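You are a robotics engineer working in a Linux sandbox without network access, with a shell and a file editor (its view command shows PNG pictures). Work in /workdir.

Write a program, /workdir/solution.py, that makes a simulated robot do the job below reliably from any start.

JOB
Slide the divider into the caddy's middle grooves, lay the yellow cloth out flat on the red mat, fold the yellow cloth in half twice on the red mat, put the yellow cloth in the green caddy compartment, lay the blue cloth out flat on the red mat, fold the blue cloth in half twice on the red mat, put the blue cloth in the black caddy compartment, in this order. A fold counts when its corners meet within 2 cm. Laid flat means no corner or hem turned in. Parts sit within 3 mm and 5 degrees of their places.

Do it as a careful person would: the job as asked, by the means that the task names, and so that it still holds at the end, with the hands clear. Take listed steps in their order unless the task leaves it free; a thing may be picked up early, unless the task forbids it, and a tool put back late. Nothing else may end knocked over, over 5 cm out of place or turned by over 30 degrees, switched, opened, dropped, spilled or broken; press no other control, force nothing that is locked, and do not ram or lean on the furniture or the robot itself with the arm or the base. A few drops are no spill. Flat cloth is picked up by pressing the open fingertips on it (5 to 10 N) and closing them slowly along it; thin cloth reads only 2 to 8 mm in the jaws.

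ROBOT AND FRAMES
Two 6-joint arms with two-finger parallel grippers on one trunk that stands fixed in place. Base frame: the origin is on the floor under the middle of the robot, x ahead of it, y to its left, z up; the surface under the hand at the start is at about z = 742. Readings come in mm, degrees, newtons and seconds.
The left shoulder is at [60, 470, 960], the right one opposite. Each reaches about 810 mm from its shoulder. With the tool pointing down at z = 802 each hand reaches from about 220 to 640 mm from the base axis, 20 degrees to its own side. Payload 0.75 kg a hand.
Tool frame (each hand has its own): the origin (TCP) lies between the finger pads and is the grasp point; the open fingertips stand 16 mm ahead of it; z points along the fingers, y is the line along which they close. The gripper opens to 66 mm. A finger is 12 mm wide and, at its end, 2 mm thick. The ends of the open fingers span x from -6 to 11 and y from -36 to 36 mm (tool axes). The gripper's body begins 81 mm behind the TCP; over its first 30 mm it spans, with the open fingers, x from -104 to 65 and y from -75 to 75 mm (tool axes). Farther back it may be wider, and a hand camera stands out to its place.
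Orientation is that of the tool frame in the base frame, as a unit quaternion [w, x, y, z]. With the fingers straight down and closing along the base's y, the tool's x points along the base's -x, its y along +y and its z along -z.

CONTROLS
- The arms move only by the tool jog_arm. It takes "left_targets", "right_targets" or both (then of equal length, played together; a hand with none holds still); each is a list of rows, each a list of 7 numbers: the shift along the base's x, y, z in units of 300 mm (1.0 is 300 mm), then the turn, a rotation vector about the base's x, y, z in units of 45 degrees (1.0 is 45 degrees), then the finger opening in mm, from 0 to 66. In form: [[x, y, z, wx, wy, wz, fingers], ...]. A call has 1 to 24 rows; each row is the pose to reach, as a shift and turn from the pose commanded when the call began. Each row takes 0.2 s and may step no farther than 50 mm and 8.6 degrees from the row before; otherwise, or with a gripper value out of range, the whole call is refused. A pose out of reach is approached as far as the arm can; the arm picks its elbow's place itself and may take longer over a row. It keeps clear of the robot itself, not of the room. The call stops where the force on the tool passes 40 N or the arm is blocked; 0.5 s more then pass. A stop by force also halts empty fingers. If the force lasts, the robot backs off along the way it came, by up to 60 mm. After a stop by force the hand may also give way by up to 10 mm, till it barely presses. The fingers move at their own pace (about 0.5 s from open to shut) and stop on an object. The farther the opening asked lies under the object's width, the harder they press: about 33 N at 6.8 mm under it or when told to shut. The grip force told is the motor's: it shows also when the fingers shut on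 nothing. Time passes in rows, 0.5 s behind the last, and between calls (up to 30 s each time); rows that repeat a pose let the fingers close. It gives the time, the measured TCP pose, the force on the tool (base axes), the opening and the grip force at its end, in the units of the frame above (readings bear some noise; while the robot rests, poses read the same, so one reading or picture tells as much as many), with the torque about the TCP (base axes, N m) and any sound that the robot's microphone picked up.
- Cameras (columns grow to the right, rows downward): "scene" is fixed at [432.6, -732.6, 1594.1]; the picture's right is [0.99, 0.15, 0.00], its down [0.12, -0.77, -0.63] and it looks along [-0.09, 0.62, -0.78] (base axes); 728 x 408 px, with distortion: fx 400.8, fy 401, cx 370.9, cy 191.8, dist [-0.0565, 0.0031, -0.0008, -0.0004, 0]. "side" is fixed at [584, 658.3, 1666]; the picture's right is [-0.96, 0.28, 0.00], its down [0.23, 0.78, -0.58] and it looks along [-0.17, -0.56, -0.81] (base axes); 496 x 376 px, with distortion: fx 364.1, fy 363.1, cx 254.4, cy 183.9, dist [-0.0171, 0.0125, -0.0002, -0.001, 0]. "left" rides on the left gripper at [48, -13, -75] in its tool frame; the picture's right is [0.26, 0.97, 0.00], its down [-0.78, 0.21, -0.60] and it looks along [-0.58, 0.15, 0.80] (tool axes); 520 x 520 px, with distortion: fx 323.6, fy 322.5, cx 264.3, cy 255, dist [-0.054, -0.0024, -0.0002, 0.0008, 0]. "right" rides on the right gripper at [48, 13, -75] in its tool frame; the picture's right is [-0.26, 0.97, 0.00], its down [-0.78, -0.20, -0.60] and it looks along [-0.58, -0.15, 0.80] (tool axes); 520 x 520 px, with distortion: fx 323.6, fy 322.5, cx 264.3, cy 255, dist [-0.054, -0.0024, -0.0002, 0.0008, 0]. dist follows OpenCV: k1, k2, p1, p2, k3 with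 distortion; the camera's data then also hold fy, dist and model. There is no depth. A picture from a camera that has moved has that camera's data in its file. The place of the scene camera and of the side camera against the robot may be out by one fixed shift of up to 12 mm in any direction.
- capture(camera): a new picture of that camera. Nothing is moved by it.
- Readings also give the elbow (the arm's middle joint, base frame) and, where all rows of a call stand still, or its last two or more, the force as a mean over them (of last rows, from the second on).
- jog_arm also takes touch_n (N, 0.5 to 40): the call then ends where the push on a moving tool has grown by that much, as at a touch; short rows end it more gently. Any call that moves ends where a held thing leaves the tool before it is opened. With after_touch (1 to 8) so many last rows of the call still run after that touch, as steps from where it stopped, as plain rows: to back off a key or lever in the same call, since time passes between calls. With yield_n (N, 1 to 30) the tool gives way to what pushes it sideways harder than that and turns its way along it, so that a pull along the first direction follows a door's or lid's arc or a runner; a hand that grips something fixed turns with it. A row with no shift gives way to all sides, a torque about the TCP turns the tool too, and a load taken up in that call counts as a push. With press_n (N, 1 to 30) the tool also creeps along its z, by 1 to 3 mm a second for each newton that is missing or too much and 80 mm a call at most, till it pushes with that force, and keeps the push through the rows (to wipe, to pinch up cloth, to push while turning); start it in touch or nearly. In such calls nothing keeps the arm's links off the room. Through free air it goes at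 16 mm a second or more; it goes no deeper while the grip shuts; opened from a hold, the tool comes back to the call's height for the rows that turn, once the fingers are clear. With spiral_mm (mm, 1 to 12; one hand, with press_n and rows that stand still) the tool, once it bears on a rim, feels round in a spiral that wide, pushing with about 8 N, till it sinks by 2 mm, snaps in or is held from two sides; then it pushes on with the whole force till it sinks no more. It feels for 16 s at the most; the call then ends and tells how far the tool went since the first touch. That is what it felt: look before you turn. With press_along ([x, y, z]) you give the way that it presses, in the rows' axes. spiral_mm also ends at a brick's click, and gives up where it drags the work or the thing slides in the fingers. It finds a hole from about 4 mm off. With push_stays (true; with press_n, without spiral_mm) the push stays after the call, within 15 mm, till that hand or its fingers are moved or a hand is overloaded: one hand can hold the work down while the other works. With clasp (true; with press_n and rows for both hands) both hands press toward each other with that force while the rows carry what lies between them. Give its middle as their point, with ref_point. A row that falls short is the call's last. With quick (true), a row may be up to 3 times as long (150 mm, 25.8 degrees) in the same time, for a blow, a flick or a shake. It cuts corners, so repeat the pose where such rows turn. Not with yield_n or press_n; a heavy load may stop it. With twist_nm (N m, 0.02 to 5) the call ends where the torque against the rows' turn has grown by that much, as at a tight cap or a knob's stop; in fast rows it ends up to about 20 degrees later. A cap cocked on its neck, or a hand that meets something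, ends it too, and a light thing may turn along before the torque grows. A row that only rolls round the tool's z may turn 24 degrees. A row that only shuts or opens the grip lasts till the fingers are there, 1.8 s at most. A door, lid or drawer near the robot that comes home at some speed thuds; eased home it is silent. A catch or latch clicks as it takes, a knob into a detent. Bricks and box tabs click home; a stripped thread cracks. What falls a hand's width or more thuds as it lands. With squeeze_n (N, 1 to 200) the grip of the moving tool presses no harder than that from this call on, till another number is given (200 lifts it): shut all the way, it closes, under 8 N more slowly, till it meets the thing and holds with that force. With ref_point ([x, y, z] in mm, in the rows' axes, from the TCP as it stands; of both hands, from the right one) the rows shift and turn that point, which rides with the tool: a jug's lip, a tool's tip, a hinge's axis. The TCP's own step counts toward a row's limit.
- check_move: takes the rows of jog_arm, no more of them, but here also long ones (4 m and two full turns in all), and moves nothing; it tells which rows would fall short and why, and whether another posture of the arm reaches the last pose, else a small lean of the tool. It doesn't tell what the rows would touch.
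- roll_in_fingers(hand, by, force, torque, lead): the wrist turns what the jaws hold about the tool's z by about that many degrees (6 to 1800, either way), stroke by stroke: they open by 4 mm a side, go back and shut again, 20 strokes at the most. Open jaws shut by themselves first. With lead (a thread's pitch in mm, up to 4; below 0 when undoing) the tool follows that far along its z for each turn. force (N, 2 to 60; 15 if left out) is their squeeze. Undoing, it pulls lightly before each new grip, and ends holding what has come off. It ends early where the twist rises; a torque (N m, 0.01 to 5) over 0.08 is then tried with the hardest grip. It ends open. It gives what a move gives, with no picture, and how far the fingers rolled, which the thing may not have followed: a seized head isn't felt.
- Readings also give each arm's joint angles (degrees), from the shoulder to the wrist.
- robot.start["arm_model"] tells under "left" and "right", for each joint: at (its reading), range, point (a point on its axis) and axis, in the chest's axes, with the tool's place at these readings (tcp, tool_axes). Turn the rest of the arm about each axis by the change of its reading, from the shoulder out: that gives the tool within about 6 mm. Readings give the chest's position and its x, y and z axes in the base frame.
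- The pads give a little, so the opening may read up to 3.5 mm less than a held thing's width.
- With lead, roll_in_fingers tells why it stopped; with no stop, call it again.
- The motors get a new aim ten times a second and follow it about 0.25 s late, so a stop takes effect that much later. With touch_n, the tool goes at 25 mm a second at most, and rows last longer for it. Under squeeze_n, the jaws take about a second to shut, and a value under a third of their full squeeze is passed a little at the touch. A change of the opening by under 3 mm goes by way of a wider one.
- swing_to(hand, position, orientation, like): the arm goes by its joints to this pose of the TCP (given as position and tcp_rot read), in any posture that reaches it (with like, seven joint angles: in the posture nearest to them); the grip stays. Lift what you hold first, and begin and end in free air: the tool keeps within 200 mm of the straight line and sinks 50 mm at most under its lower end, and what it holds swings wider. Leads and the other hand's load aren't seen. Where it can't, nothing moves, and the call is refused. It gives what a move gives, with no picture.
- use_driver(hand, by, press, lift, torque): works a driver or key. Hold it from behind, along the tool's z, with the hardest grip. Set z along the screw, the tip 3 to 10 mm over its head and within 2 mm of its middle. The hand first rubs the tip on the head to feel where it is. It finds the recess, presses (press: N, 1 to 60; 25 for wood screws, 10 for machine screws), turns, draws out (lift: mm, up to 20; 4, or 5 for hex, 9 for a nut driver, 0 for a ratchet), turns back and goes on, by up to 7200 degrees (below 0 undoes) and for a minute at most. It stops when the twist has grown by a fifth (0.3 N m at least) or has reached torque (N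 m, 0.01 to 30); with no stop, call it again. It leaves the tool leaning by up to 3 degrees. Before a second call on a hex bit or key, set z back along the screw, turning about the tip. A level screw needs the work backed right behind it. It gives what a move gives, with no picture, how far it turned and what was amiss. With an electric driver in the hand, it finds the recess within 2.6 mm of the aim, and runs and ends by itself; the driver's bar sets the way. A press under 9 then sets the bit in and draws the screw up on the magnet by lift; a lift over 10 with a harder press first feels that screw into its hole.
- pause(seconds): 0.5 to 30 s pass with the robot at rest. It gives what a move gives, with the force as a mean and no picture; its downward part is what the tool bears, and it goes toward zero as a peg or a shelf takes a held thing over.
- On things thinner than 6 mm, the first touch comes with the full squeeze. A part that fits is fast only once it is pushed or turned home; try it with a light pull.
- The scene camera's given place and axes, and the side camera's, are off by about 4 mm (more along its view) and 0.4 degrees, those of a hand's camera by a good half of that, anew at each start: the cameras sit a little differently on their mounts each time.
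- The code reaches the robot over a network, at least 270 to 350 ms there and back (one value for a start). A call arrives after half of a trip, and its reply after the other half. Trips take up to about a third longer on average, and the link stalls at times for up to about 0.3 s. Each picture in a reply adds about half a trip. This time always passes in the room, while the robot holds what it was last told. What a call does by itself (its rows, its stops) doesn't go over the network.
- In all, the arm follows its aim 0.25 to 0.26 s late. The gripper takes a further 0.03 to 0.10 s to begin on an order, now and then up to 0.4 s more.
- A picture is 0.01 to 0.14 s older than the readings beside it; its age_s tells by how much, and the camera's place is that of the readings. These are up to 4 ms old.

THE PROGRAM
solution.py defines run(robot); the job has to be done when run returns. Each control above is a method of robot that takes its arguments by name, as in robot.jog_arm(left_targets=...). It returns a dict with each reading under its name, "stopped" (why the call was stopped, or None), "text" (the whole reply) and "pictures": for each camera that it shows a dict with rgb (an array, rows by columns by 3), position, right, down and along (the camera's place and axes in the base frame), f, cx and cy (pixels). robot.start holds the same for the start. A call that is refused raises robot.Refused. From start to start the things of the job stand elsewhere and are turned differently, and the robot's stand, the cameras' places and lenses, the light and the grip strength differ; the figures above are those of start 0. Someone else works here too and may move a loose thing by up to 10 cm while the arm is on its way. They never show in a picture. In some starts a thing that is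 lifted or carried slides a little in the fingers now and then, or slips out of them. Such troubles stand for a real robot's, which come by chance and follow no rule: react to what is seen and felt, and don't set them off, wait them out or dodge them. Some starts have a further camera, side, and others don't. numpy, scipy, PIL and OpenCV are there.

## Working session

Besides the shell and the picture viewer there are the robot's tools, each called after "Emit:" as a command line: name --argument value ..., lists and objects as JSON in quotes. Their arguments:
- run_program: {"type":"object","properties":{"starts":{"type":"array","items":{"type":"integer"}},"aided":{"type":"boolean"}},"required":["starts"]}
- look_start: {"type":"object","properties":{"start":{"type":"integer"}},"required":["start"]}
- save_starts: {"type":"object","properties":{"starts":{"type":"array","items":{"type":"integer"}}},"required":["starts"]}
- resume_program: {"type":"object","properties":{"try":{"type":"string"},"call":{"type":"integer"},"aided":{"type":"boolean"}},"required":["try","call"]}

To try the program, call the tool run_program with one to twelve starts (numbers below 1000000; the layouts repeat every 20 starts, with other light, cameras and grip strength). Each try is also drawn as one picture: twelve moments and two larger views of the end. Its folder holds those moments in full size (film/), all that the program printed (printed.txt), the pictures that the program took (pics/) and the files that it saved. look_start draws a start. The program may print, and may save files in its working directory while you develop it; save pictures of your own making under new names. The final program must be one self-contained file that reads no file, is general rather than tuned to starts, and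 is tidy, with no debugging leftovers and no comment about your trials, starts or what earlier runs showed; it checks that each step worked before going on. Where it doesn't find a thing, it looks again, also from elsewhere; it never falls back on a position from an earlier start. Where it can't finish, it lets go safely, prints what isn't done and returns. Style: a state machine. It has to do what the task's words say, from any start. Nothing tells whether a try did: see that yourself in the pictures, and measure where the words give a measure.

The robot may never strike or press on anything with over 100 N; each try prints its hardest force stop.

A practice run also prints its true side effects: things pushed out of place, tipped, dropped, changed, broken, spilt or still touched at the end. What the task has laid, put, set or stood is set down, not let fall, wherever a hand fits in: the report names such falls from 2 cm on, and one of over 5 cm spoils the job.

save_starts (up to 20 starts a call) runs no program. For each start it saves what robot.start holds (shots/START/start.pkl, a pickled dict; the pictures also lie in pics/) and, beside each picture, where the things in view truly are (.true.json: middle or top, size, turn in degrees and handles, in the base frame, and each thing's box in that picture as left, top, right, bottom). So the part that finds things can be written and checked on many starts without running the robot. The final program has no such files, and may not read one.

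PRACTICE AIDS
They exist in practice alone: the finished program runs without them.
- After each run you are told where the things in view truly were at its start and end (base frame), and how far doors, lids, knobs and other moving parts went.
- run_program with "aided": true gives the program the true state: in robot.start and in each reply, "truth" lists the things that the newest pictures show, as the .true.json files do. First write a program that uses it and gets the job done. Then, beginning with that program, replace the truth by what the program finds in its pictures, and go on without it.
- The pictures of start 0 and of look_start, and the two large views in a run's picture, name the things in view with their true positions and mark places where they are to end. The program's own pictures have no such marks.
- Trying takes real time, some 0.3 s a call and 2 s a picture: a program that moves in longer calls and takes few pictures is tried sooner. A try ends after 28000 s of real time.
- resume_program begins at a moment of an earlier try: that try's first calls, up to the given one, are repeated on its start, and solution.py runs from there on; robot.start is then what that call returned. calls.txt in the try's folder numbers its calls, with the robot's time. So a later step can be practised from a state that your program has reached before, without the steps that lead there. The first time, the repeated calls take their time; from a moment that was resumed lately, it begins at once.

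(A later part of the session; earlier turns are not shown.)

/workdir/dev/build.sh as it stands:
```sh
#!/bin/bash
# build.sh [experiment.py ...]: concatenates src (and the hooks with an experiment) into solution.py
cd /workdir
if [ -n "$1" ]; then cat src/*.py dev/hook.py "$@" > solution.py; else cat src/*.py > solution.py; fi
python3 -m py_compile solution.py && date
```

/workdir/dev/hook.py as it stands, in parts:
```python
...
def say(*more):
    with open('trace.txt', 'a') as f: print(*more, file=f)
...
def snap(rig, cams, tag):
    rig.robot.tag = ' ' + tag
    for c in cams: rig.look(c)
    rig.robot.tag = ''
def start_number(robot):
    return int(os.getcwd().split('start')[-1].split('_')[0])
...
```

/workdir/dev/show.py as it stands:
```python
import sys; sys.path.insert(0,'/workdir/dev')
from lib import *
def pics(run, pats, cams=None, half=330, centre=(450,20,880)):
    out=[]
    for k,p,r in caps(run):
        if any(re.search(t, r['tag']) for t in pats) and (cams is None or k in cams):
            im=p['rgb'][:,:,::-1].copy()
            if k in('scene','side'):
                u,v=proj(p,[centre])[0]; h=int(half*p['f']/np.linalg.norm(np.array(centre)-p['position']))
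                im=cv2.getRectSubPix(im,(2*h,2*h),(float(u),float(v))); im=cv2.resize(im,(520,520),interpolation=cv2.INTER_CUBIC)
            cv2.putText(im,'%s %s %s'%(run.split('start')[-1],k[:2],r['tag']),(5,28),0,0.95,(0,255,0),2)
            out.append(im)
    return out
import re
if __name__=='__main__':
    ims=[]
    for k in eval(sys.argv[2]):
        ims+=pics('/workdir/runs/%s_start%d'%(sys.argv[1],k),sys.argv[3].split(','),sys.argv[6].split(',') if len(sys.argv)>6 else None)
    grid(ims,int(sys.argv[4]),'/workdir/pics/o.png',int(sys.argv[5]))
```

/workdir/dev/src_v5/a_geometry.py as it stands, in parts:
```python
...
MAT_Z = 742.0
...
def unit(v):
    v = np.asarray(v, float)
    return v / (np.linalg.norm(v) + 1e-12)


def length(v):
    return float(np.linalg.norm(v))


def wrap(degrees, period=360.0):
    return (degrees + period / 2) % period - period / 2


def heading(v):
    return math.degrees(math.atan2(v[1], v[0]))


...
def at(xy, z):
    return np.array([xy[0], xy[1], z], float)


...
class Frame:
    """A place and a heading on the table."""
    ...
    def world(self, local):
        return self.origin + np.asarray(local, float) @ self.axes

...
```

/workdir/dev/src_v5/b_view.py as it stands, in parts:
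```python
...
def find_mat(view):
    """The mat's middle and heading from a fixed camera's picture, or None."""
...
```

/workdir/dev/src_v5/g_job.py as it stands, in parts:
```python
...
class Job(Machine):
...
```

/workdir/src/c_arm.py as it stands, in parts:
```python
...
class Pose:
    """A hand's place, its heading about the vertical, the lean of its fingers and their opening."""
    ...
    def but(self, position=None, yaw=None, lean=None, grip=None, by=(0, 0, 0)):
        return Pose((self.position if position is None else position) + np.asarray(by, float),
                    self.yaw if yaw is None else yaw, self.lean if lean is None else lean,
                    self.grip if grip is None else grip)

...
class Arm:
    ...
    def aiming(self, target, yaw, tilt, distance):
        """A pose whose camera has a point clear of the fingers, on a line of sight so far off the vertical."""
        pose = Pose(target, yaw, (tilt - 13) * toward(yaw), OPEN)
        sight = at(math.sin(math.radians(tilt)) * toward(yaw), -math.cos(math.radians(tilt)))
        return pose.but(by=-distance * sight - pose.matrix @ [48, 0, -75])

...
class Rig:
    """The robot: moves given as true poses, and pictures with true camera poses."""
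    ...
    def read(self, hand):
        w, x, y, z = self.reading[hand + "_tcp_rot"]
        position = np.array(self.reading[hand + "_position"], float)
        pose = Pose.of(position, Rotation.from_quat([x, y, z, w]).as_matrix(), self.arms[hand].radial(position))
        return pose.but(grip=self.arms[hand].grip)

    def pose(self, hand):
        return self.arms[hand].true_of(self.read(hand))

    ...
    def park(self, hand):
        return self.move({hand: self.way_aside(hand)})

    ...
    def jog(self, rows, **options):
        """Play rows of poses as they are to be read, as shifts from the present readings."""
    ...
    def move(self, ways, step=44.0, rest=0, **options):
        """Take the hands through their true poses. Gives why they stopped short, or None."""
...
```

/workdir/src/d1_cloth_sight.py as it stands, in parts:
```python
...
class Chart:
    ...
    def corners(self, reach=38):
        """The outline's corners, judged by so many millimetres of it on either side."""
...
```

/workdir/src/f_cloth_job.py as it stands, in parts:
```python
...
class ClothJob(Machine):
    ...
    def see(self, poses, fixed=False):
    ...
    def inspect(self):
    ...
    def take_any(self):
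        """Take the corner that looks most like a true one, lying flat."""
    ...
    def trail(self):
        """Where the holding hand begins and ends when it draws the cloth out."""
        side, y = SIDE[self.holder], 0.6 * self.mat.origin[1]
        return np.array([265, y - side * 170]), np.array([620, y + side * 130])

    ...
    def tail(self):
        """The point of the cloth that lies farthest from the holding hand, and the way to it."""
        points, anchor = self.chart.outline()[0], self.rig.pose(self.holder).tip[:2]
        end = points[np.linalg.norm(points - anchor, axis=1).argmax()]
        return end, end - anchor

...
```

View /workdir/pics/o.png

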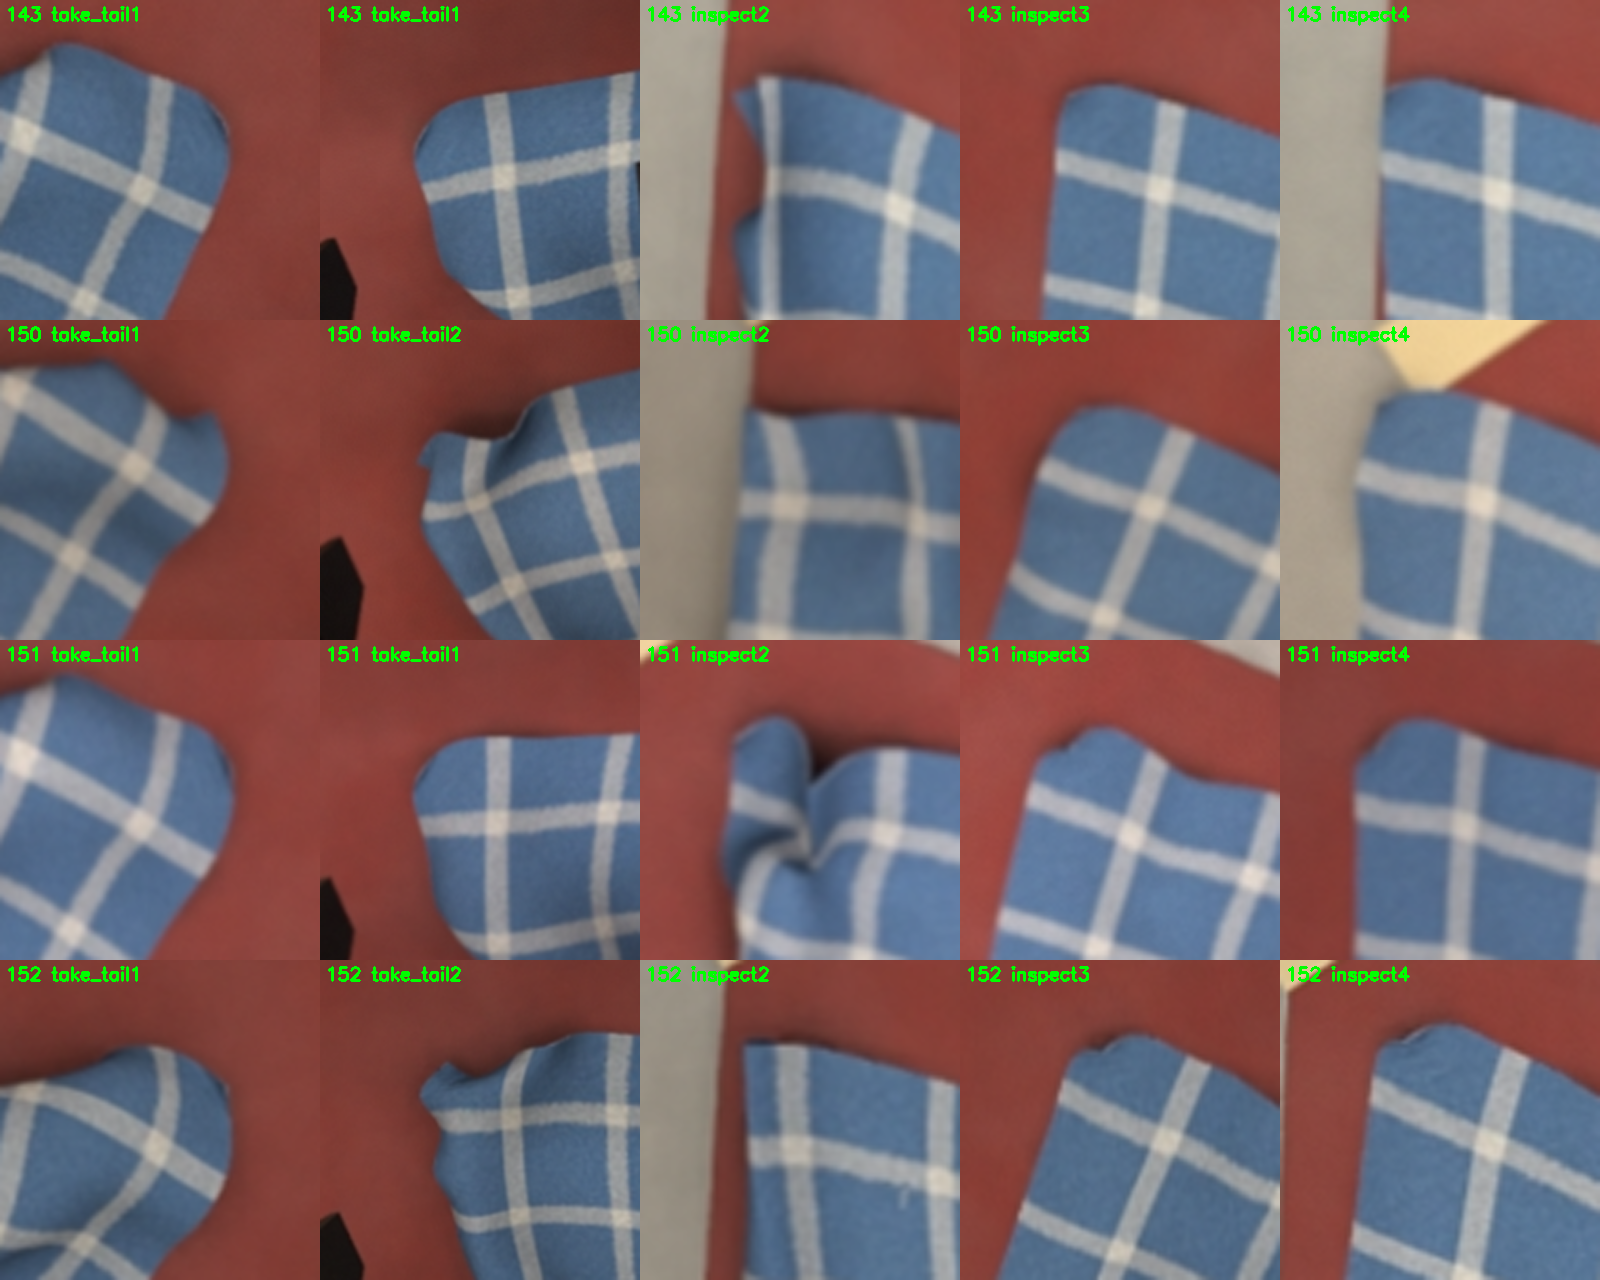

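```bash
cd /workdir; cat > dev/e19.py <<'EOF'
def tail_pics(job, tag, spot):
    rig = job.rig
    snap(rig, ['right'], tag)
def look_tail(job, tag):
    rig = job.rig; spot = np.array([0.62, 0.38]) @ job.trail()
    job.see({'right': rig.arms['right'].aiming(at(spot, MAT_Z), 130, 8, 350)}, fixed=True)
    end, way = job.tail(); anchor = rig.pose('left').tip[:2]
    c = min(job.chart.corners(), key=lambda c: length(c.tip - end))
    say('TAIL', tag, 'far %.0f doubt %.1f angle %.0f blunt %.1f' % (length(way), c.doubt, c.angle, c.bluntness), end)
    rig.move({'right': rig.arms['right'].aiming(at(end - 15 * unit(way), MAT_Z), 60, 25, 170)}); snap(rig, ['right'], 'lying ' + tag)
def draw(job, flip, wait, fall_kind):
    rig, hand, (start, end) = job.rig, 'left', job.trail()
    now, radial = rig.pose(hand), rig.arms[hand].radial((start + end) / 2)
    yaw = heading(start - end) - job.lies[hand] + flip
    yaw = radial + np.clip(wrap(yaw - radial), -140, 140); here = now.tip[:2]
    say('DRAW yaw now %.0f to %.0f' % (now.yaw, yaw))
    way = [Pose(at(here, max(980, now.tip[2])), now.yaw, grip=0), Pose(at((here + start) / 2, 1215), yaw, grip=0), Pose(at(start, 1215), yaw, grip=0)]
    prof = [((0.1, 418), (0.75, 240), (1, 108)), ((0.0, 440), (0.3, 392), (0.8, 250), (1, 108))][fall_kind]
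    fall = [Pose(at(start + share * (end - start), MAT_Z + height), yaw, grip=0) for share, height in prof]
    rig.park('right'); rig.move({hand: way}, rest=3)
    if wait: rig.reading = rig.robot.pause(seconds=wait)
    rig.move({hand: fall}, step=32)
def experiment(robot):
    K = start_number(robot) % 12
    rig = Rig(robot); whole = Job(rig); whole.visits = dict(find_mat=1); whole.find_mat()
    job = ClothJob(rig, whole.mat, Frame(whole.mat.world([5, -405]), 0), 'blue' if K < 8 else 'yellow', 1); job.visits = dict.fromkeys(job.LIMITS, 1)
    for _ in range(3):
        job.inspect()
        if job.take_any() == 'draw_out': break
    if K < 8:
        now = rig.pose('left'); spot = np.array([400, 60.]); radial = rig.arms['left'].radial(spot)
        top = Pose(at(spot, 1250), now.yaw, grip=0)
        rig.move({'left': [Pose(at(now.tip[:2], 980), now.yaw, grip=0), top]})
        tip = rig.pose('left').tip - [0, 0, 395]
        rig.move({'right': rig.arms['right'].aiming(tip, 90, 65, 230)}); snap(rig, ['right'], 'hang a')
        rig.move({'right': rig.arms['right'].aiming(tip, 10, 65, 215)}); snap(rig, ['right'], 'hang b')
        now = rig.read('left'); kind = K % 4
        if kind == 0: rig.reading = rig.robot.pause(seconds=6)
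        elif kind == 1: rig.jog({'left': [now.but(by=[0, 0, h]) for h in (60, -50, 60, -50, 60, -50, 60, 0, 0)]}, quick=True)
        elif kind == 2: rig.jog({'left': [now.but(by=[0, h, 0]) for h in (50, -50, 50, -50, 50, -50, 50, 0, 0)]}, quick=True)
        else: rig.jog({'left': [now.but(by=[0, 0, h]) for h in (80, 80, -60, 80, 80, -60, 80, 80, -60, 80, 0, 0)]}, quick=True)
        rig.reading = rig.robot.pause(seconds=1)
        snap(rig, ['right'], 'hang c%d' % kind)
        rig.move({'right': rig.arms['right'].aiming(tip, 110, 65, 230)}); snap(rig, ['right'], 'hang d')
        draw(job, 180 * (K // 4), 2, K % 2); look_tail(job, 'f%d k%d' % (K // 4, K % 2))
        draw(job, 180 * (1 - K // 4), 4, K // 2 % 2); look_tail(job, 'f%d k%d' % (1 - K // 4, K // 2 % 2))
    else:
        f = K % 2
        draw(job, 180 * f, 6 if K < 10 else 3, 0); look_tail(job, 'f%d k0' % f)
        draw(job, 180 * f, 3, 1); look_tail(job, 'f%d k1' % f)
        draw(job, 180 * (1 - f), 6, 1); look_tail(job, 'f%d k1' % (1 - f))
EOF
dev/build.sh dev/e19.py; cat dev/fake_states.py | head -60
```

```text
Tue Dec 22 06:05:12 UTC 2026
import sys; sys.path.insert(0,'/workdir/dev')
import fake, os
for i in map(int, sys.argv[1:]):
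    d='/tmp/fake_start%d'%i; os.makedirs(d,exist_ok=True); os.chdir(d)
    if os.path.exists('trace.txt'): os.remove('trace.txt')
    g={'__name__':'solution'}; exec(compile(open('/workdir/solution.py').read(),'/workdir/solution.py','exec'),g)
    np=g['np']; cv2=g['cv2']
    R=lambda x0,x1,y0,y1:[(x0,y0),(x1,y0),(x1,y1),(x0,y1)]
    once=R(-130,166,-40,108) if i%3 else R(-110,38,-148,148)
    once=R(-122,174,-68,80)
    shapes={'inspect1':R(-150,-20,250,380),'take_any1':R(-150,-20,250,380),'take_tail1':[(220,130),(-60,0),(-80,-80),(-70,-105),(10,-130)],'take_tail2':[(220,130),(-40,0),(-50,-100),(50,-110)],'take_tail3':[(220,-130),(-60,0),(-90,100),(10,130)][::-1],'take_neighbour1':[(-120,-160),(90,40),(-120,240)],
      'inspect2':R(-70,200,-145,145),'smooth1':R(-70,200,-145,145),'inspect3':R(-124,140,-148,148),'inspect4':R(-100,176,-148,148),'inspect5':[(-124,-148),(172,-148),(172,123),(147,148),(-124,148)],'inspect6':R(-124,172,-148,148),'fold_once1':R(-124,172,-148,148),'check_once1':once,'bare_hem1':once,'take_hem1':once,'fold_twice1':once,'check_twice1':R(-98,50,-99,49),'peel1':R(-98,50,-99,49),'stow1':R(-98,50,-99,49),'check_twice2':R(-98,50,-99,49),'inspect7':R(-124,172,-148,148),'fold_once2':R(-124,172,-148,148),'check_once2':once,'bare_hem2':once,'take_hem2':once,'fold_twice2':once,'check_stowed1':R(-190,-10,-495,-305),'fetch1':R(-190,-10,-495,-305)}
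    def init(c, mat, colour, views, z=0):
        c.mat = mat; m = np.zeros(c.HIGH - c.LOW, np.uint8); p=np.array(shapes.get(g['STATE'][0][2:],R(0,10,0,10)))+[400,0]-mat.origin-c.LOW
        cv2.fillPoly(m,[p[:,::-1].round().astype(np.int32)],1); c.mask=m>0; c.bare = ~c.mask; c.area = c.mask.sum(); c.middle=mat.world(np.argwhere(c.mask).mean(axis=0) + c.LOW)
    g['Chart'].__init__=init
    cov=g['Chart'].covers; g['Chart'].covers=lambda c,xy: cov(c,xy)&('take_hem' not in g['STATE'][0])
    def work(j): j.caddy=g['Caddy']([*j.mat.world([5,-405]),0,0,0]); j.green_side=-1; return True
    g['DividerJob'].work=work; g['ClothJob'].LIMITS['search']=1
    g['run'](fake.Fake(i)); print(); os.system('cut -c1-250 trace.txt | grep -E "%s"' % os.environ.get('G','==|Error'))
```

```bash
cd /workdir/dev; G='Error|MOVE|File|TAIL|DRAW|hang|#.*experiment' python3 fake_states.py 0 9 2>&1 | tail -30; cd ..; dev/build.sh dev/e19.py
```

```text
  File "/workdir/solution.py", line 2087, in experiment
  File "/workdir/solution.py", line 2059, in draw
  File "/workdir/solution.py", line 1965, in __getattr__
AttributeError: 'Fake' object has no attribute 'pause'
Traceback (most recent call last):
  File "/workdir/solution.py", line 2034, in run
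    (globals().get('experiment') or _run)(robot)
    ~~~~~~~~~~~~~~~~~~~~~~~~~~~~~~~~~~~~~^^^^^^^
  File "/workdir/solution.py", line 2076, in experiment
    if kind == 0: rig.reading = rig.robot.pause(seconds=6)
                                ^^^^^^^^^^^^^^^
  File "/workdir/solution.py", line 1965, in __getattr__
    f = getattr(s._r, name)
AttributeError: 'Fake' object has no attribute 'pause'


r/solution.py", line 2034, in run
    (globals().get('experiment') or _run)(robot)
    ~~~~~~~~~~~~~~~~~~~~~~~~~~~~~~~~~~~~~^^^^^^^
  File "/workdir/solution.py", line 2087, in experiment
    draw(job, 180 * f, 6 if K < 10 else 3, 0); look_tail(job, 'f%d k0' % f)
    ~~~~^^^^^^^^^^^^^^^^^^^^^^^^^^^^^^^^^^^^^
  File "/workdir/solution.py", line 2059, in draw
    if wait: rig.reading = rig.robot.pause(seconds=wait)
                           ^^^^^^^^^^^^^^^
  File "/workdir/solution.py", line 1965, in __getattr__
    f = getattr(s._r, name)
AttributeError: 'Fake' object has no attribute 'pause'


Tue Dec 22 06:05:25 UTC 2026
```

```bash
cd /workdir/dev; sed -i 's/rig.reading = rig.robot.pause(seconds=\([a-z0-9]*\))/hold_still(rig, \1)/' e19.py; cat >> e19.py <<'EOF'
def hold_still(rig, seconds):
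    if hasattr(rig.robot._r, 'pause'): rig.reading = rig.robot.pause(seconds=seconds)
EOF
./build.sh dev/e19.py; G='Error|MOVE|File|TAIL|DRAW|hang|#.*experiment' python3 fake_states.py 1 9 2>&1 | tail -30
```

```text
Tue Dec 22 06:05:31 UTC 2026
  File "/workdir/solution.py", line 2034, in run
  File "/workdir/solution.py", line 2077, in experiment
  File "/workdir/solution.py", line 1980, in _logged_jog
  File "/workdir/solution.py", line 581, in jog
  File "/workdir/solution.py", line 1968, in call
  File "/workdir/dev/fake.py", line 19, in jog_arm
AssertionError: step
DRAW yaw now 0 to -95
TAIL f1 k0 far 448 doubt 0.3 angle 90 blunt 1.1 [249.1 378.4]
   MOVE y:take_any1  the other arm is in the way
DRAW yaw now -95 to -95
TAIL f1 k1 far 448 doubt 0.3 angle 90 blunt 1.1 [249.1 378.4]
   MOVE y:take_any1  the other arm is in the way
DRAW yaw now -95 to 85
TAIL f0 k1 far 450 doubt 0.3 angle 90 blunt 1.1 [249.1 378.4]
   MOVE y:take_any1  the other arm is in the way
clock']; out = _jog(rig, rows, **k); r = rig.reading
                                         ~~~~^^^^^^^^^^^^^^^^
  File "/workdir/solution.py", line 581, in jog
    self.reading = self.robot.jog_arm(**targets, **options)
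                   ~~~~~~~~~~~~~~~~~~^^^^^^^^^^^^^^^^^^^^^^
  File "/workdir/solution.py", line 1968, in call
    rep = f(**kw); s.n += 1; tag = stack_tag() + s.tag
  File "/workdir/dev/fake.py", line 19, in jog_arm
    assert np.linalg.norm(np.diff(P, axis=0), axis=1).max() <= 50, 'step'
           ^^^^^^^^^^^^^^^^^^^^^^^^^^^^^^^^^^^^^^^^^^^^^^^^^^^^^^
AssertionError: step
```

Emit:
run_program --starts '[156,157,158,159,160,161,162,163,164,165,166,167]' --aided true

```text
start 156: the program ran to its end; ended at 141 s after 67 calls; force stops 0; side effects: dusting cloth is still touched; picture: runs/024_start156/film.png
truly, at the start (base frame, mm): divider middle [321.0, -254.0, 770.0], turned 9.0 degrees; yellow cloth middle [319.0, 320.0, 761.0]; red mat top [400.0, 0.0, 742.0], turned -90.0 degrees; green caddy compartment top [297.0, -405.0, 747.0], turned -90.0 degrees; blue cloth middle [538.0, 335.0, 757.0]; black caddy compartment top [513.0, -405.0, 747.0], turned -90.0 degrees; slotted rest middle [321.0, -254.0, 749.0], turned 9.0 degrees; wooden caddy middle [405.0, -405.0, 761.0], turned -90.0 degrees
truly, at the end (base frame, mm): divider middle [321.0, -254.0, 770.0], turned 9.0 degrees; yellow cloth middle [319.0, 320.0, 761.0]; red mat top [400.0, 0.0, 742.0], turned -90.0 degrees; green caddy compartment top [297.0, -405.0, 747.0], turned -90.0 degrees; blue cloth middle [534.0, 45.0, 775.0]; black caddy compartment top [513.0, -405.0, 747.0], turned -90.0 degrees; slotted rest middle [321.0, -254.0, 749.0], turned 9.0 degrees; wooden caddy middle [405.0, -405.0, 761.0], turned -90.0 degrees

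start 157: the program ran to its end; ended at 137 s after 67 calls; force stops 0; side effects: dusting cloth is still touched; picture: runs/024_start157/film.png
truly, at the start (base frame, mm): divider middle [344.0, -245.0, 770.0], turned -1.0 degrees; yellow cloth middle [319.0, 320.0, 761.0]; red mat top [400.0, 0.0, 742.0], turned -90.0 degrees; green caddy compartment top [297.0, -405.0, 747.0], turned -90.0 degrees; blue cloth middle [538.0, 335.0, 757.0]; black caddy compartment top [513.0, -405.0, 747.0], turned -90.0 degrees; slotted rest middle [344.0, -245.0, 749.0], turned -1.0 degrees; wooden caddy middle [405.0, -405.0, 761.0], turned -90.0 degrees
truly, at the end (base frame, mm): divider middle [344.0, -245.0, 770.0], turned -1.0 degrees; yellow cloth middle [320.0, 319.0, 761.0]; red mat top [400.0, 0.0, 742.0], turned -90.0 degrees; green caddy compartment top [297.0, -405.0, 747.0], turned -90.0 degrees; blue cloth middle [528.0, 75.0, 768.0]; black caddy compartment top [513.0, -405.0, 747.0], turned -90.0 degrees; slotted rest middle [344.0, -245.0, 749.0], turned -1.0 degrees; wooden caddy middle [405.0, -405.0, 761.0], turned -90.0 degrees

start 158: the program ran to its end; ended at 136 s after 67 calls; force stops 0; side effects: dusting cloth is still touched; picture: runs/024_start158/film.png
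truly, at the start (base frame, mm): divider middle [372.0, -246.0, 770.0], turned -3.0 degrees; yellow cloth middle [319.0, 320.0, 761.0]; red mat top [400.0, 0.0, 742.0], turned -90.0 degrees; green caddy compartment top [297.0, -405.0, 747.0], turned -90.0 degrees; blue cloth middle [538.0, 335.0, 757.0]; black caddy compartment top [513.0, -405.0, 747.0], turned -90.0 degrees; slotted rest middle [372.0, -246.0, 749.0], turned -3.0 degrees; wooden caddy middle [405.0, -405.0, 761.0], turned -90.0 degrees
truly, at the end (base frame, mm): divider middle [372.0, -246.0, 770.0], turned -3.0 degrees; yellow cloth middle [319.0, 320.0, 761.0]; red mat top [400.0, 0.0, 742.0], turned -90.0 degrees; green caddy compartment top [297.0, -405.0, 747.0], turned -90.0 degrees; blue cloth middle [524.0, 94.0, 763.0]; black caddy compartment top [513.0, -405.0, 747.0], turned -90.0 degrees; slotted rest middle [372.0, -246.0, 749.0], turned -3.0 degrees; wooden caddy middle [405.0, -405.0, 761.0], turned -90.0 degrees

start 159: the program ran to its end; ended at 137 s after 67 calls; force stops 0; side effects: dusting cloth is still touched; picture: runs/024_start159/film.png
truly, at the start (base frame, mm): divider middle [347.0, -206.0, 770.0], turned 0.0 degrees; yellow cloth middle [369.0, 370.0, 761.0]; red mat top [450.0, 50.0, 742.0], turned -90.0 degrees; green caddy compartment top [347.0, -355.0, 747.0], turned -90.0 degrees; blue cloth middle [588.0, 385.0, 757.0]; black caddy compartment top [563.0, -355.0, 747.0], turned -90.0 degrees; slotted rest middle [347.0, -206.0, 749.0], turned 0.0 degrees
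truly, at the end (base frame, mm): divider middle [347.0, -206.0, 770.0], turned 0.0 degrees; yellow cloth middle [370.0, 369.0, 761.0]; red mat top [450.0, 50.0, 742.0], turned -90.0 degrees; green caddy compartment top [347.0, -355.0, 747.0], turned -90.0 degrees; blue cloth middle [540.0, 87.0, 770.0]; black caddy compartment top [563.0, -355.0, 747.0], turned -90.0 degrees; slotted rest middle [347.0, -206.0, 749.0], turned 0.0 degrees; wooden caddy middle [455.0, -355.0, 761.0], turned -90.0 degrees

start 160: the program ran to its end; ended at 139 s after 67 calls; force stops 0; side effects: dusting cloth is still touched; picture: runs/024_start160/film.png
truly, at the start (base frame, mm): divider middle [337.0, -197.0, 770.0], turned 7.0 degrees; yellow cloth middle [369.0, 370.0, 761.0]; red mat top [450.0, 50.0, 742.0], turned -90.0 degrees; green caddy compartment top [347.0, -355.0, 747.0], turned -90.0 degrees; blue cloth middle [588.0, 385.0, 757.0]; black caddy compartment top [563.0, -355.0, 747.0], turned -90.0 degrees; slotted rest middle [337.0, -197.0, 749.0], turned 7.0 degrees; wooden caddy middle [455.0, -355.0, 761.0], turned -90.0 degrees
truly, at the end (base frame, mm): divider middle [337.0, -197.0, 770.0], turned 7.0 degrees; yellow cloth middle [369.0, 370.0, 761.0]; red mat top [450.0, 50.0, 742.0], turned -90.0 degrees; green caddy compartment top [347.0, -355.0, 747.0], turned -90.0 degrees; blue cloth middle [473.0, 73.0, 767.0]; black caddy compartment top [563.0, -355.0, 747.0], turned -90.0 degrees; slotted rest middle [337.0, -197.0, 749.0], turned 7.0 degrees; wooden caddy middle [455.0, -355.0, 761.0], turned -90.0 degrees

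start 161: the program ran to its end; ended at 146 s after 70 calls; force stops 0; side effects: dusting cloth is still touched; picture: runs/024_start161/film.png
truly, at the start (base frame, mm): divider middle [334.0, -242.0, 770.0], turned 2.0 degrees; yellow cloth middle [319.0, 320.0, 761.0]; red mat top [400.0, 0.0, 742.0], turned -90.0 degrees; green caddy compartment top [297.0, -405.0, 747.0], turned -90.0 degrees; blue cloth middle [538.0, 335.0, 757.0]; black caddy compartment top [513.0, -405.0, 747.0], turned -90.0 degrees; slotted rest middle [334.0, -242.0, 749.0], turned 2.0 degrees; wooden caddy middle [405.0, -405.0, 761.0], turned -90.0 degrees
truly, at the end (base frame, mm): divider middle [334.0, -242.0, 770.0], turned 2.0 degrees; yellow cloth middle [320.0, 319.0, 761.0]; red mat top [400.0, 0.0, 742.0], turned -90.0 degrees; green caddy compartment top [297.0, -405.0, 747.0], turned -90.0 degrees; blue cloth middle [500.0, 34.0, 767.0]; black caddy compartment top [513.0, -405.0, 747.0], turned -90.0 degrees; slotted rest middle [334.0, -242.0, 749.0], turned 2.0 degrees; wooden caddy middle [405.0, -405.0, 761.0], turned -90.0 degrees

start 162: the program ran to its end; ended at 135 s after 67 calls; force stops 0; side effects: dusting cloth is still touched; picture: runs/024_start162/film.png
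truly, at the start (base frame, mm): divider middle [328.0, -244.0, 770.0], turned 5.0 degrees; yellow cloth middle [319.0, 320.0, 761.0]; red mat top [400.0, 0.0, 742.0], turned -90.0 degrees; green caddy compartment top [297.0, -405.0, 747.0], turned -90.0 degrees; blue cloth middle [538.0, 335.0, 757.0]; black caddy compartment top [513.0, -405.0, 747.0], turned -90.0 degrees; slotted rest middle [328.0, -244.0, 749.0], turned 5.0 degrees; wooden caddy middle [405.0, -405.0, 761.0], turned -90.0 degrees
truly, at the end (base frame, mm): divider middle [328.0, -244.0, 770.0], turned 5.0 degrees; yellow cloth middle [319.0, 319.0, 761.0]; red mat top [400.0, 0.0, 742.0], turned -90.0 degrees; green caddy compartment top [297.0, -405.0, 747.0], turned -90.0 degrees; blue cloth middle [504.0, 42.0, 766.0]; black caddy compartment top [513.0, -405.0, 747.0], turned -90.0 degrees; slotted rest middle [328.0, -244.0, 749.0], turned 5.0 degrees; wooden caddy middle [405.0, -405.0, 761.0], turned -90.0 degrees

start 163: the program ran to its end; ended at 151 s after 68 calls; force stops 0; side effects: dusting cloth is still touched; picture: runs/024_start163/film.png
truly, at the start (base frame, mm): divider middle [308.0, -247.0, 770.0], turned -5.0 degrees; yellow cloth middle [319.0, 320.0, 761.0]; red mat top [400.0, 0.0, 742.0], turned -90.0 degrees; green caddy compartment top [297.0, -405.0, 747.0], turned -90.0 degrees; blue cloth middle [538.0, 335.0, 757.0]; black caddy compartment top [513.0, -405.0, 747.0], turned -90.0 degrees; slotted rest middle [308.0, -247.0, 749.0], turned -5.0 degrees; wooden caddy middle [405.0, -405.0, 761.0], turned -90.0 degrees
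truly, at the end (base frame, mm): divider middle [308.0, -247.0, 770.0], turned -5.0 degrees; yellow cloth middle [320.0, 320.0, 761.0]; red mat top [400.0, 0.0, 742.0], turned -90.0 degrees; green caddy compartment top [297.0, -405.0, 747.0], turned -90.0 degrees; blue cloth middle [529.0, 23.0, 765.0]; black caddy compartment top [513.0, -405.0, 747.0], turned -90.0 degrees; slotted rest middle [308.0, -247.0, 749.0], turned -5.0 degrees; wooden caddy middle [405.0, -405.0, 761.0], turned -90.0 degrees

start 164: the program ran to its end; ended at 150 s after 70 calls; force stops 0; side effects: buffing cloth is still touched; picture: runs/024_start164/film.png
truly, at the start (base frame, mm): divider middle [459.0, -195.0, 770.0], turned 5.0 degrees; yellow cloth middle [369.0, 370.0, 761.0]; red mat top [450.0, 50.0, 742.0], turned -90.0 degrees; green caddy compartment top [347.0, -355.0, 747.0], turned -90.0 degrees; blue cloth middle [588.0, 385.0, 757.0]; black caddy compartment top [563.0, -355.0, 747.0], turned -90.0 degrees; slotted rest middle [459.0, -195.0, 749.0], turned 5.0 degrees
truly, at the end (base frame, mm): divider middle [459.0, -195.0, 770.0], turned 5.0 degrees; yellow cloth middle [550.0, 106.0, 757.0]; red mat top [450.0, 50.0, 742.0], turned -90.0 degrees; green caddy compartment top [347.0, -355.0, 747.0], turned -90.0 degrees; blue cloth middle [588.0, 385.0, 757.0]; black caddy compartment top [563.0, -355.0, 747.0], turned -90.0 degrees; slotted rest middle [459.0, -195.0, 749.0], turned 5.0 degrees; wooden caddy middle [455.0, -355.0, 761.0], turned -90.0 degrees

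start 165: the program ran to its end; ended at 152 s after 70 calls; force stops 0; side effects: buffing cloth is still touched; picture: runs/024_start165/film.png
truly, at the start (base frame, mm): divider middle [311.0, -255.0, 770.0], turned 1.0 degrees; yellow cloth middle [319.0, 320.0, 761.0]; red mat top [400.0, 0.0, 742.0], turned -90.0 degrees; green caddy compartment top [297.0, -405.0, 747.0], turned -90.0 degrees; blue cloth middle [538.0, 335.0, 757.0]; black caddy compartment top [513.0, -405.0, 747.0], turned -90.0 degrees; slotted rest middle [311.0, -255.0, 749.0], turned 1.0 degrees; wooden caddy middle [405.0, -405.0, 761.0], turned -90.0 degrees
truly, at the end (base frame, mm): divider middle [311.0, -255.0, 770.0], turned 1.0 degrees; yellow cloth middle [537.0, 38.0, 759.0]; red mat top [400.0, 0.0, 742.0], turned -90.0 degrees; green caddy compartment top [297.0, -405.0, 747.0], turned -90.0 degrees; blue cloth middle [538.0, 335.0, 757.0]; black caddy compartment top [513.0, -405.0, 747.0], turned -90.0 degrees; slotted rest middle [311.0, -255.0, 749.0], turned 1.0 degrees; wooden caddy middle [405.0, -405.0, 761.0], turned -90.0 degrees

start 166: the program ran to its end; ended at 146 s after 68 calls; force stops 0; side effects: buffing cloth is still touched; picture: runs/024_start166/film.png
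truly, at the start (base frame, mm): divider middle [385.0, -253.0, 770.0], turned 9.0 degrees; yellow cloth middle [319.0, 320.0, 761.0]; red mat top [400.0, 0.0, 742.0], turned -90.0 degrees; green caddy compartment top [297.0, -405.0, 747.0], turned -90.0 degrees; blue cloth middle [538.0, 335.0, 757.0]; black caddy compartment top [513.0, -405.0, 747.0], turned -90.0 degrees; slotted rest middle [385.0, -253.0, 749.0], turned 9.0 degrees; wooden caddy middle [405.0, -405.0, 761.0], turned -90.0 degrees
truly, at the end (base frame, mm): divider middle [385.0, -253.0, 770.0], turned 9.0 degrees; yellow cloth middle [531.0, 76.0, 763.0]; red mat top [400.0, 0.0, 742.0], turned -90.0 degrees; green caddy compartment top [297.0, -405.0, 747.0], turned -90.0 degrees; blue cloth middle [538.0, 335.0, 757.0]; black caddy compartment top [513.0, -405.0, 747.0], turned -90.0 degrees; slotted rest middle [385.0, -253.0, 749.0], turned 9.0 degrees; wooden caddy middle [405.0, -405.0, 761.0], turned -90.0 degrees

start 167: the program ran to its end; ended at 149 s after 69 calls; force stops 0; side effects: buffing cloth is still touched; picture: runs/024_start167/film.png
truly, at the start (base frame, mm): divider middle [372.0, -253.0, 770.0], turned -2.0 degrees; yellow cloth middle [319.0, 320.0, 761.0]; red mat top [400.0, 0.0, 742.0], turned -90.0 degrees; green caddy compartment top [297.0, -405.0, 747.0], turned -90.0 degrees; blue cloth middle [538.0, 335.0, 757.0]; black caddy compartment top [513.0, -405.0, 747.0], turned -90.0 degrees; slotted rest middle [372.0, -253.0, 749.0], turned -2.0 degrees
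truly, at the end (base frame, mm): divider middle [372.0, -253.0, 770.0], turned -2.0 degrees; yellow cloth middle [527.0, 70.0, 762.0]; red mat top [400.0, 0.0, 742.0], turned -90.0 degrees; green caddy compartment top [297.0, -405.0, 747.0], turned -90.0 degrees; blue cloth middle [538.0, 335.0, 757.0]; black caddy compartment top [513.0, -405.0, 747.0], turned -90.0 degrees; slotted rest middle [372.0, -253.0, 749.0], turned -2.0 degrees; wooden caddy middle [405.0, -405.0, 761.0], turned -90.0 degrees
```

```bash
cd /workdir/dev; for k in $(seq 156 167); do echo "-- $k"; grep -E 'TAIL|DRAW|MOVE|Error' ../runs/024_start$k/trace.txt | cut -c1-110; done; rm -f ../pics/o.png; python3 show.py 024 "[156,157,158,159]" "hang" 4 450
```

```text
-- 156
DRAW yaw now -155 to -3
TAIL f0 k0 far 338 doubt 1.9 angle 90 blunt 7.6 [ 388.4 -125.7]
DRAW yaw now -3 to -183
TAIL f1 k0 far 309 doubt 2.5 angle 88 blunt 9.6 [390.3 -84.6]
-- 157
DRAW yaw now -155 to -3
TAIL f0 k1 far 329 doubt 3.6 angle 64 blunt 9.1 [376.9 -99.7]
DRAW yaw now -3 to -183
TAIL f1 k0 far 293 doubt 1.1 angle 86 blunt 3.7 [358.4  -7.8]
-- 158
DRAW yaw now -157 to -4
TAIL f0 k0 far 344 doubt 2.5 angle 105 blunt 6.9 [ 381.2 -118.4]
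DRAW yaw now -4 to -184
TAIL f1 k1 far 257 doubt 2.3 angle 112 blunt 4.8 [379.1  32. ]
-- 159
DRAW yaw now -156 to -4
TAIL f0 k1 far 323 doubt 7.3 angle 41 blunt 19.4 [383.3 -60.1]
DRAW yaw now -5 to -184
TAIL f1 k1 far 287 doubt 2.4 angle 86 blunt 8.7 [385.3  -4.3]
-- 160
DRAW yaw now -155 to -183
TAIL f1 k0 far 303 doubt 2.3 angle 90 blunt 9.0 [401.4 -44.1]
DRAW yaw now -183 to -3
TAIL f0 k0 far 344 doubt 2.3 angle 95 blunt 8.3 [342.3 -45.3]
-- 161
DRAW yaw now -158 to -184
TAIL f1 k1 far 294 doubt 2.5 angle 113 blunt 5.4 [379.4 -47.9]
DRAW yaw now -186 to -4
TAIL f0 k0 far 341 doubt 1.9 angle 84 blunt 6.5 [ 371.  -112.3]
-- 162
DRAW yaw now -156 to -183
TAIL f1 k0 far 299 doubt 2.0 angle 79 blunt 5.8 [372.1 -42.9]
DRAW yaw now -184 to -3
TAIL f0 k1 far 328 doubt 2.9 angle 82 blunt 9.8 [ 392.7 -112.9]
-- 163
DRAW yaw now -157 to -184
TAIL f1 k1 far 286 doubt 2.6 angle 87 blunt 9.8 [387.2 -41.7]
DRAW yaw now -185 to -4
TAIL f0 k1 far 323 doubt 1.3 angle 86 blunt 4.6 [ 396.7 -107.6]
-- 164
DRAW yaw now -84 to 85
TAIL f0 k0 far 341 doubt 1.7 angle 81 blunt 4.9 [326.1 -13.2]
DRAW yaw now 86 to 85
TAIL f0 k1 far 326 doubt 0.8 angle 87 blunt 2.4 [354.7 -33.4]
DRAW yaw now 85 to -95
TAIL f1 k1 far 268 doubt 0.8 angle 86 blunt 2.5 [423.6 -21.5]
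-- 165
DRAW yaw now -90 to -92
TAIL f1 k0 far 317 doubt 1.0 angle 85 blunt 2.9 [380.2 -71.6]
DRAW yaw now -92 to -92
TAIL f1 k1 far 276 doubt 1.2 angle 84 blunt 3.5 [396.8 -30. ]
DRAW yaw now -93 to 88
TAIL f0 k1 far 310 doubt 0.9 angle 86 blunt 2.7 [394.9 -86.4]
-- 166
DRAW yaw now -91 to 86
TAIL f0 k0 far 339 doubt 3.9 angle 68 blunt 11.0 [ 418.  -156.4]
DRAW yaw now 85 to 86
TAIL f0 k1 far 328 doubt 1.1 angle 85 blunt 3.6 [355.1 -78.1]
DRAW yaw now 85 to -94
TAIL f1 k1 far 285 doubt 4.7 angle 59 blunt 12.6 [374.9 -25.2]
-- 167
DRAW yaw now -91 to -93
TAIL f1 k0 far 313 doubt 0.7 angle 87 blunt 2.3 [387.  -80.1]
DRAW yaw now -93 to -93
TAIL f1 k1 far 254 doubt 0.8 angle 86 blunt 2.4 [429.2 -43.1]
DRAW yaw now -93 to 87
TAIL f0 k1 far 242 doubt 0.9 angle 85 blunt 2.7 [435.1 -40.2]
```

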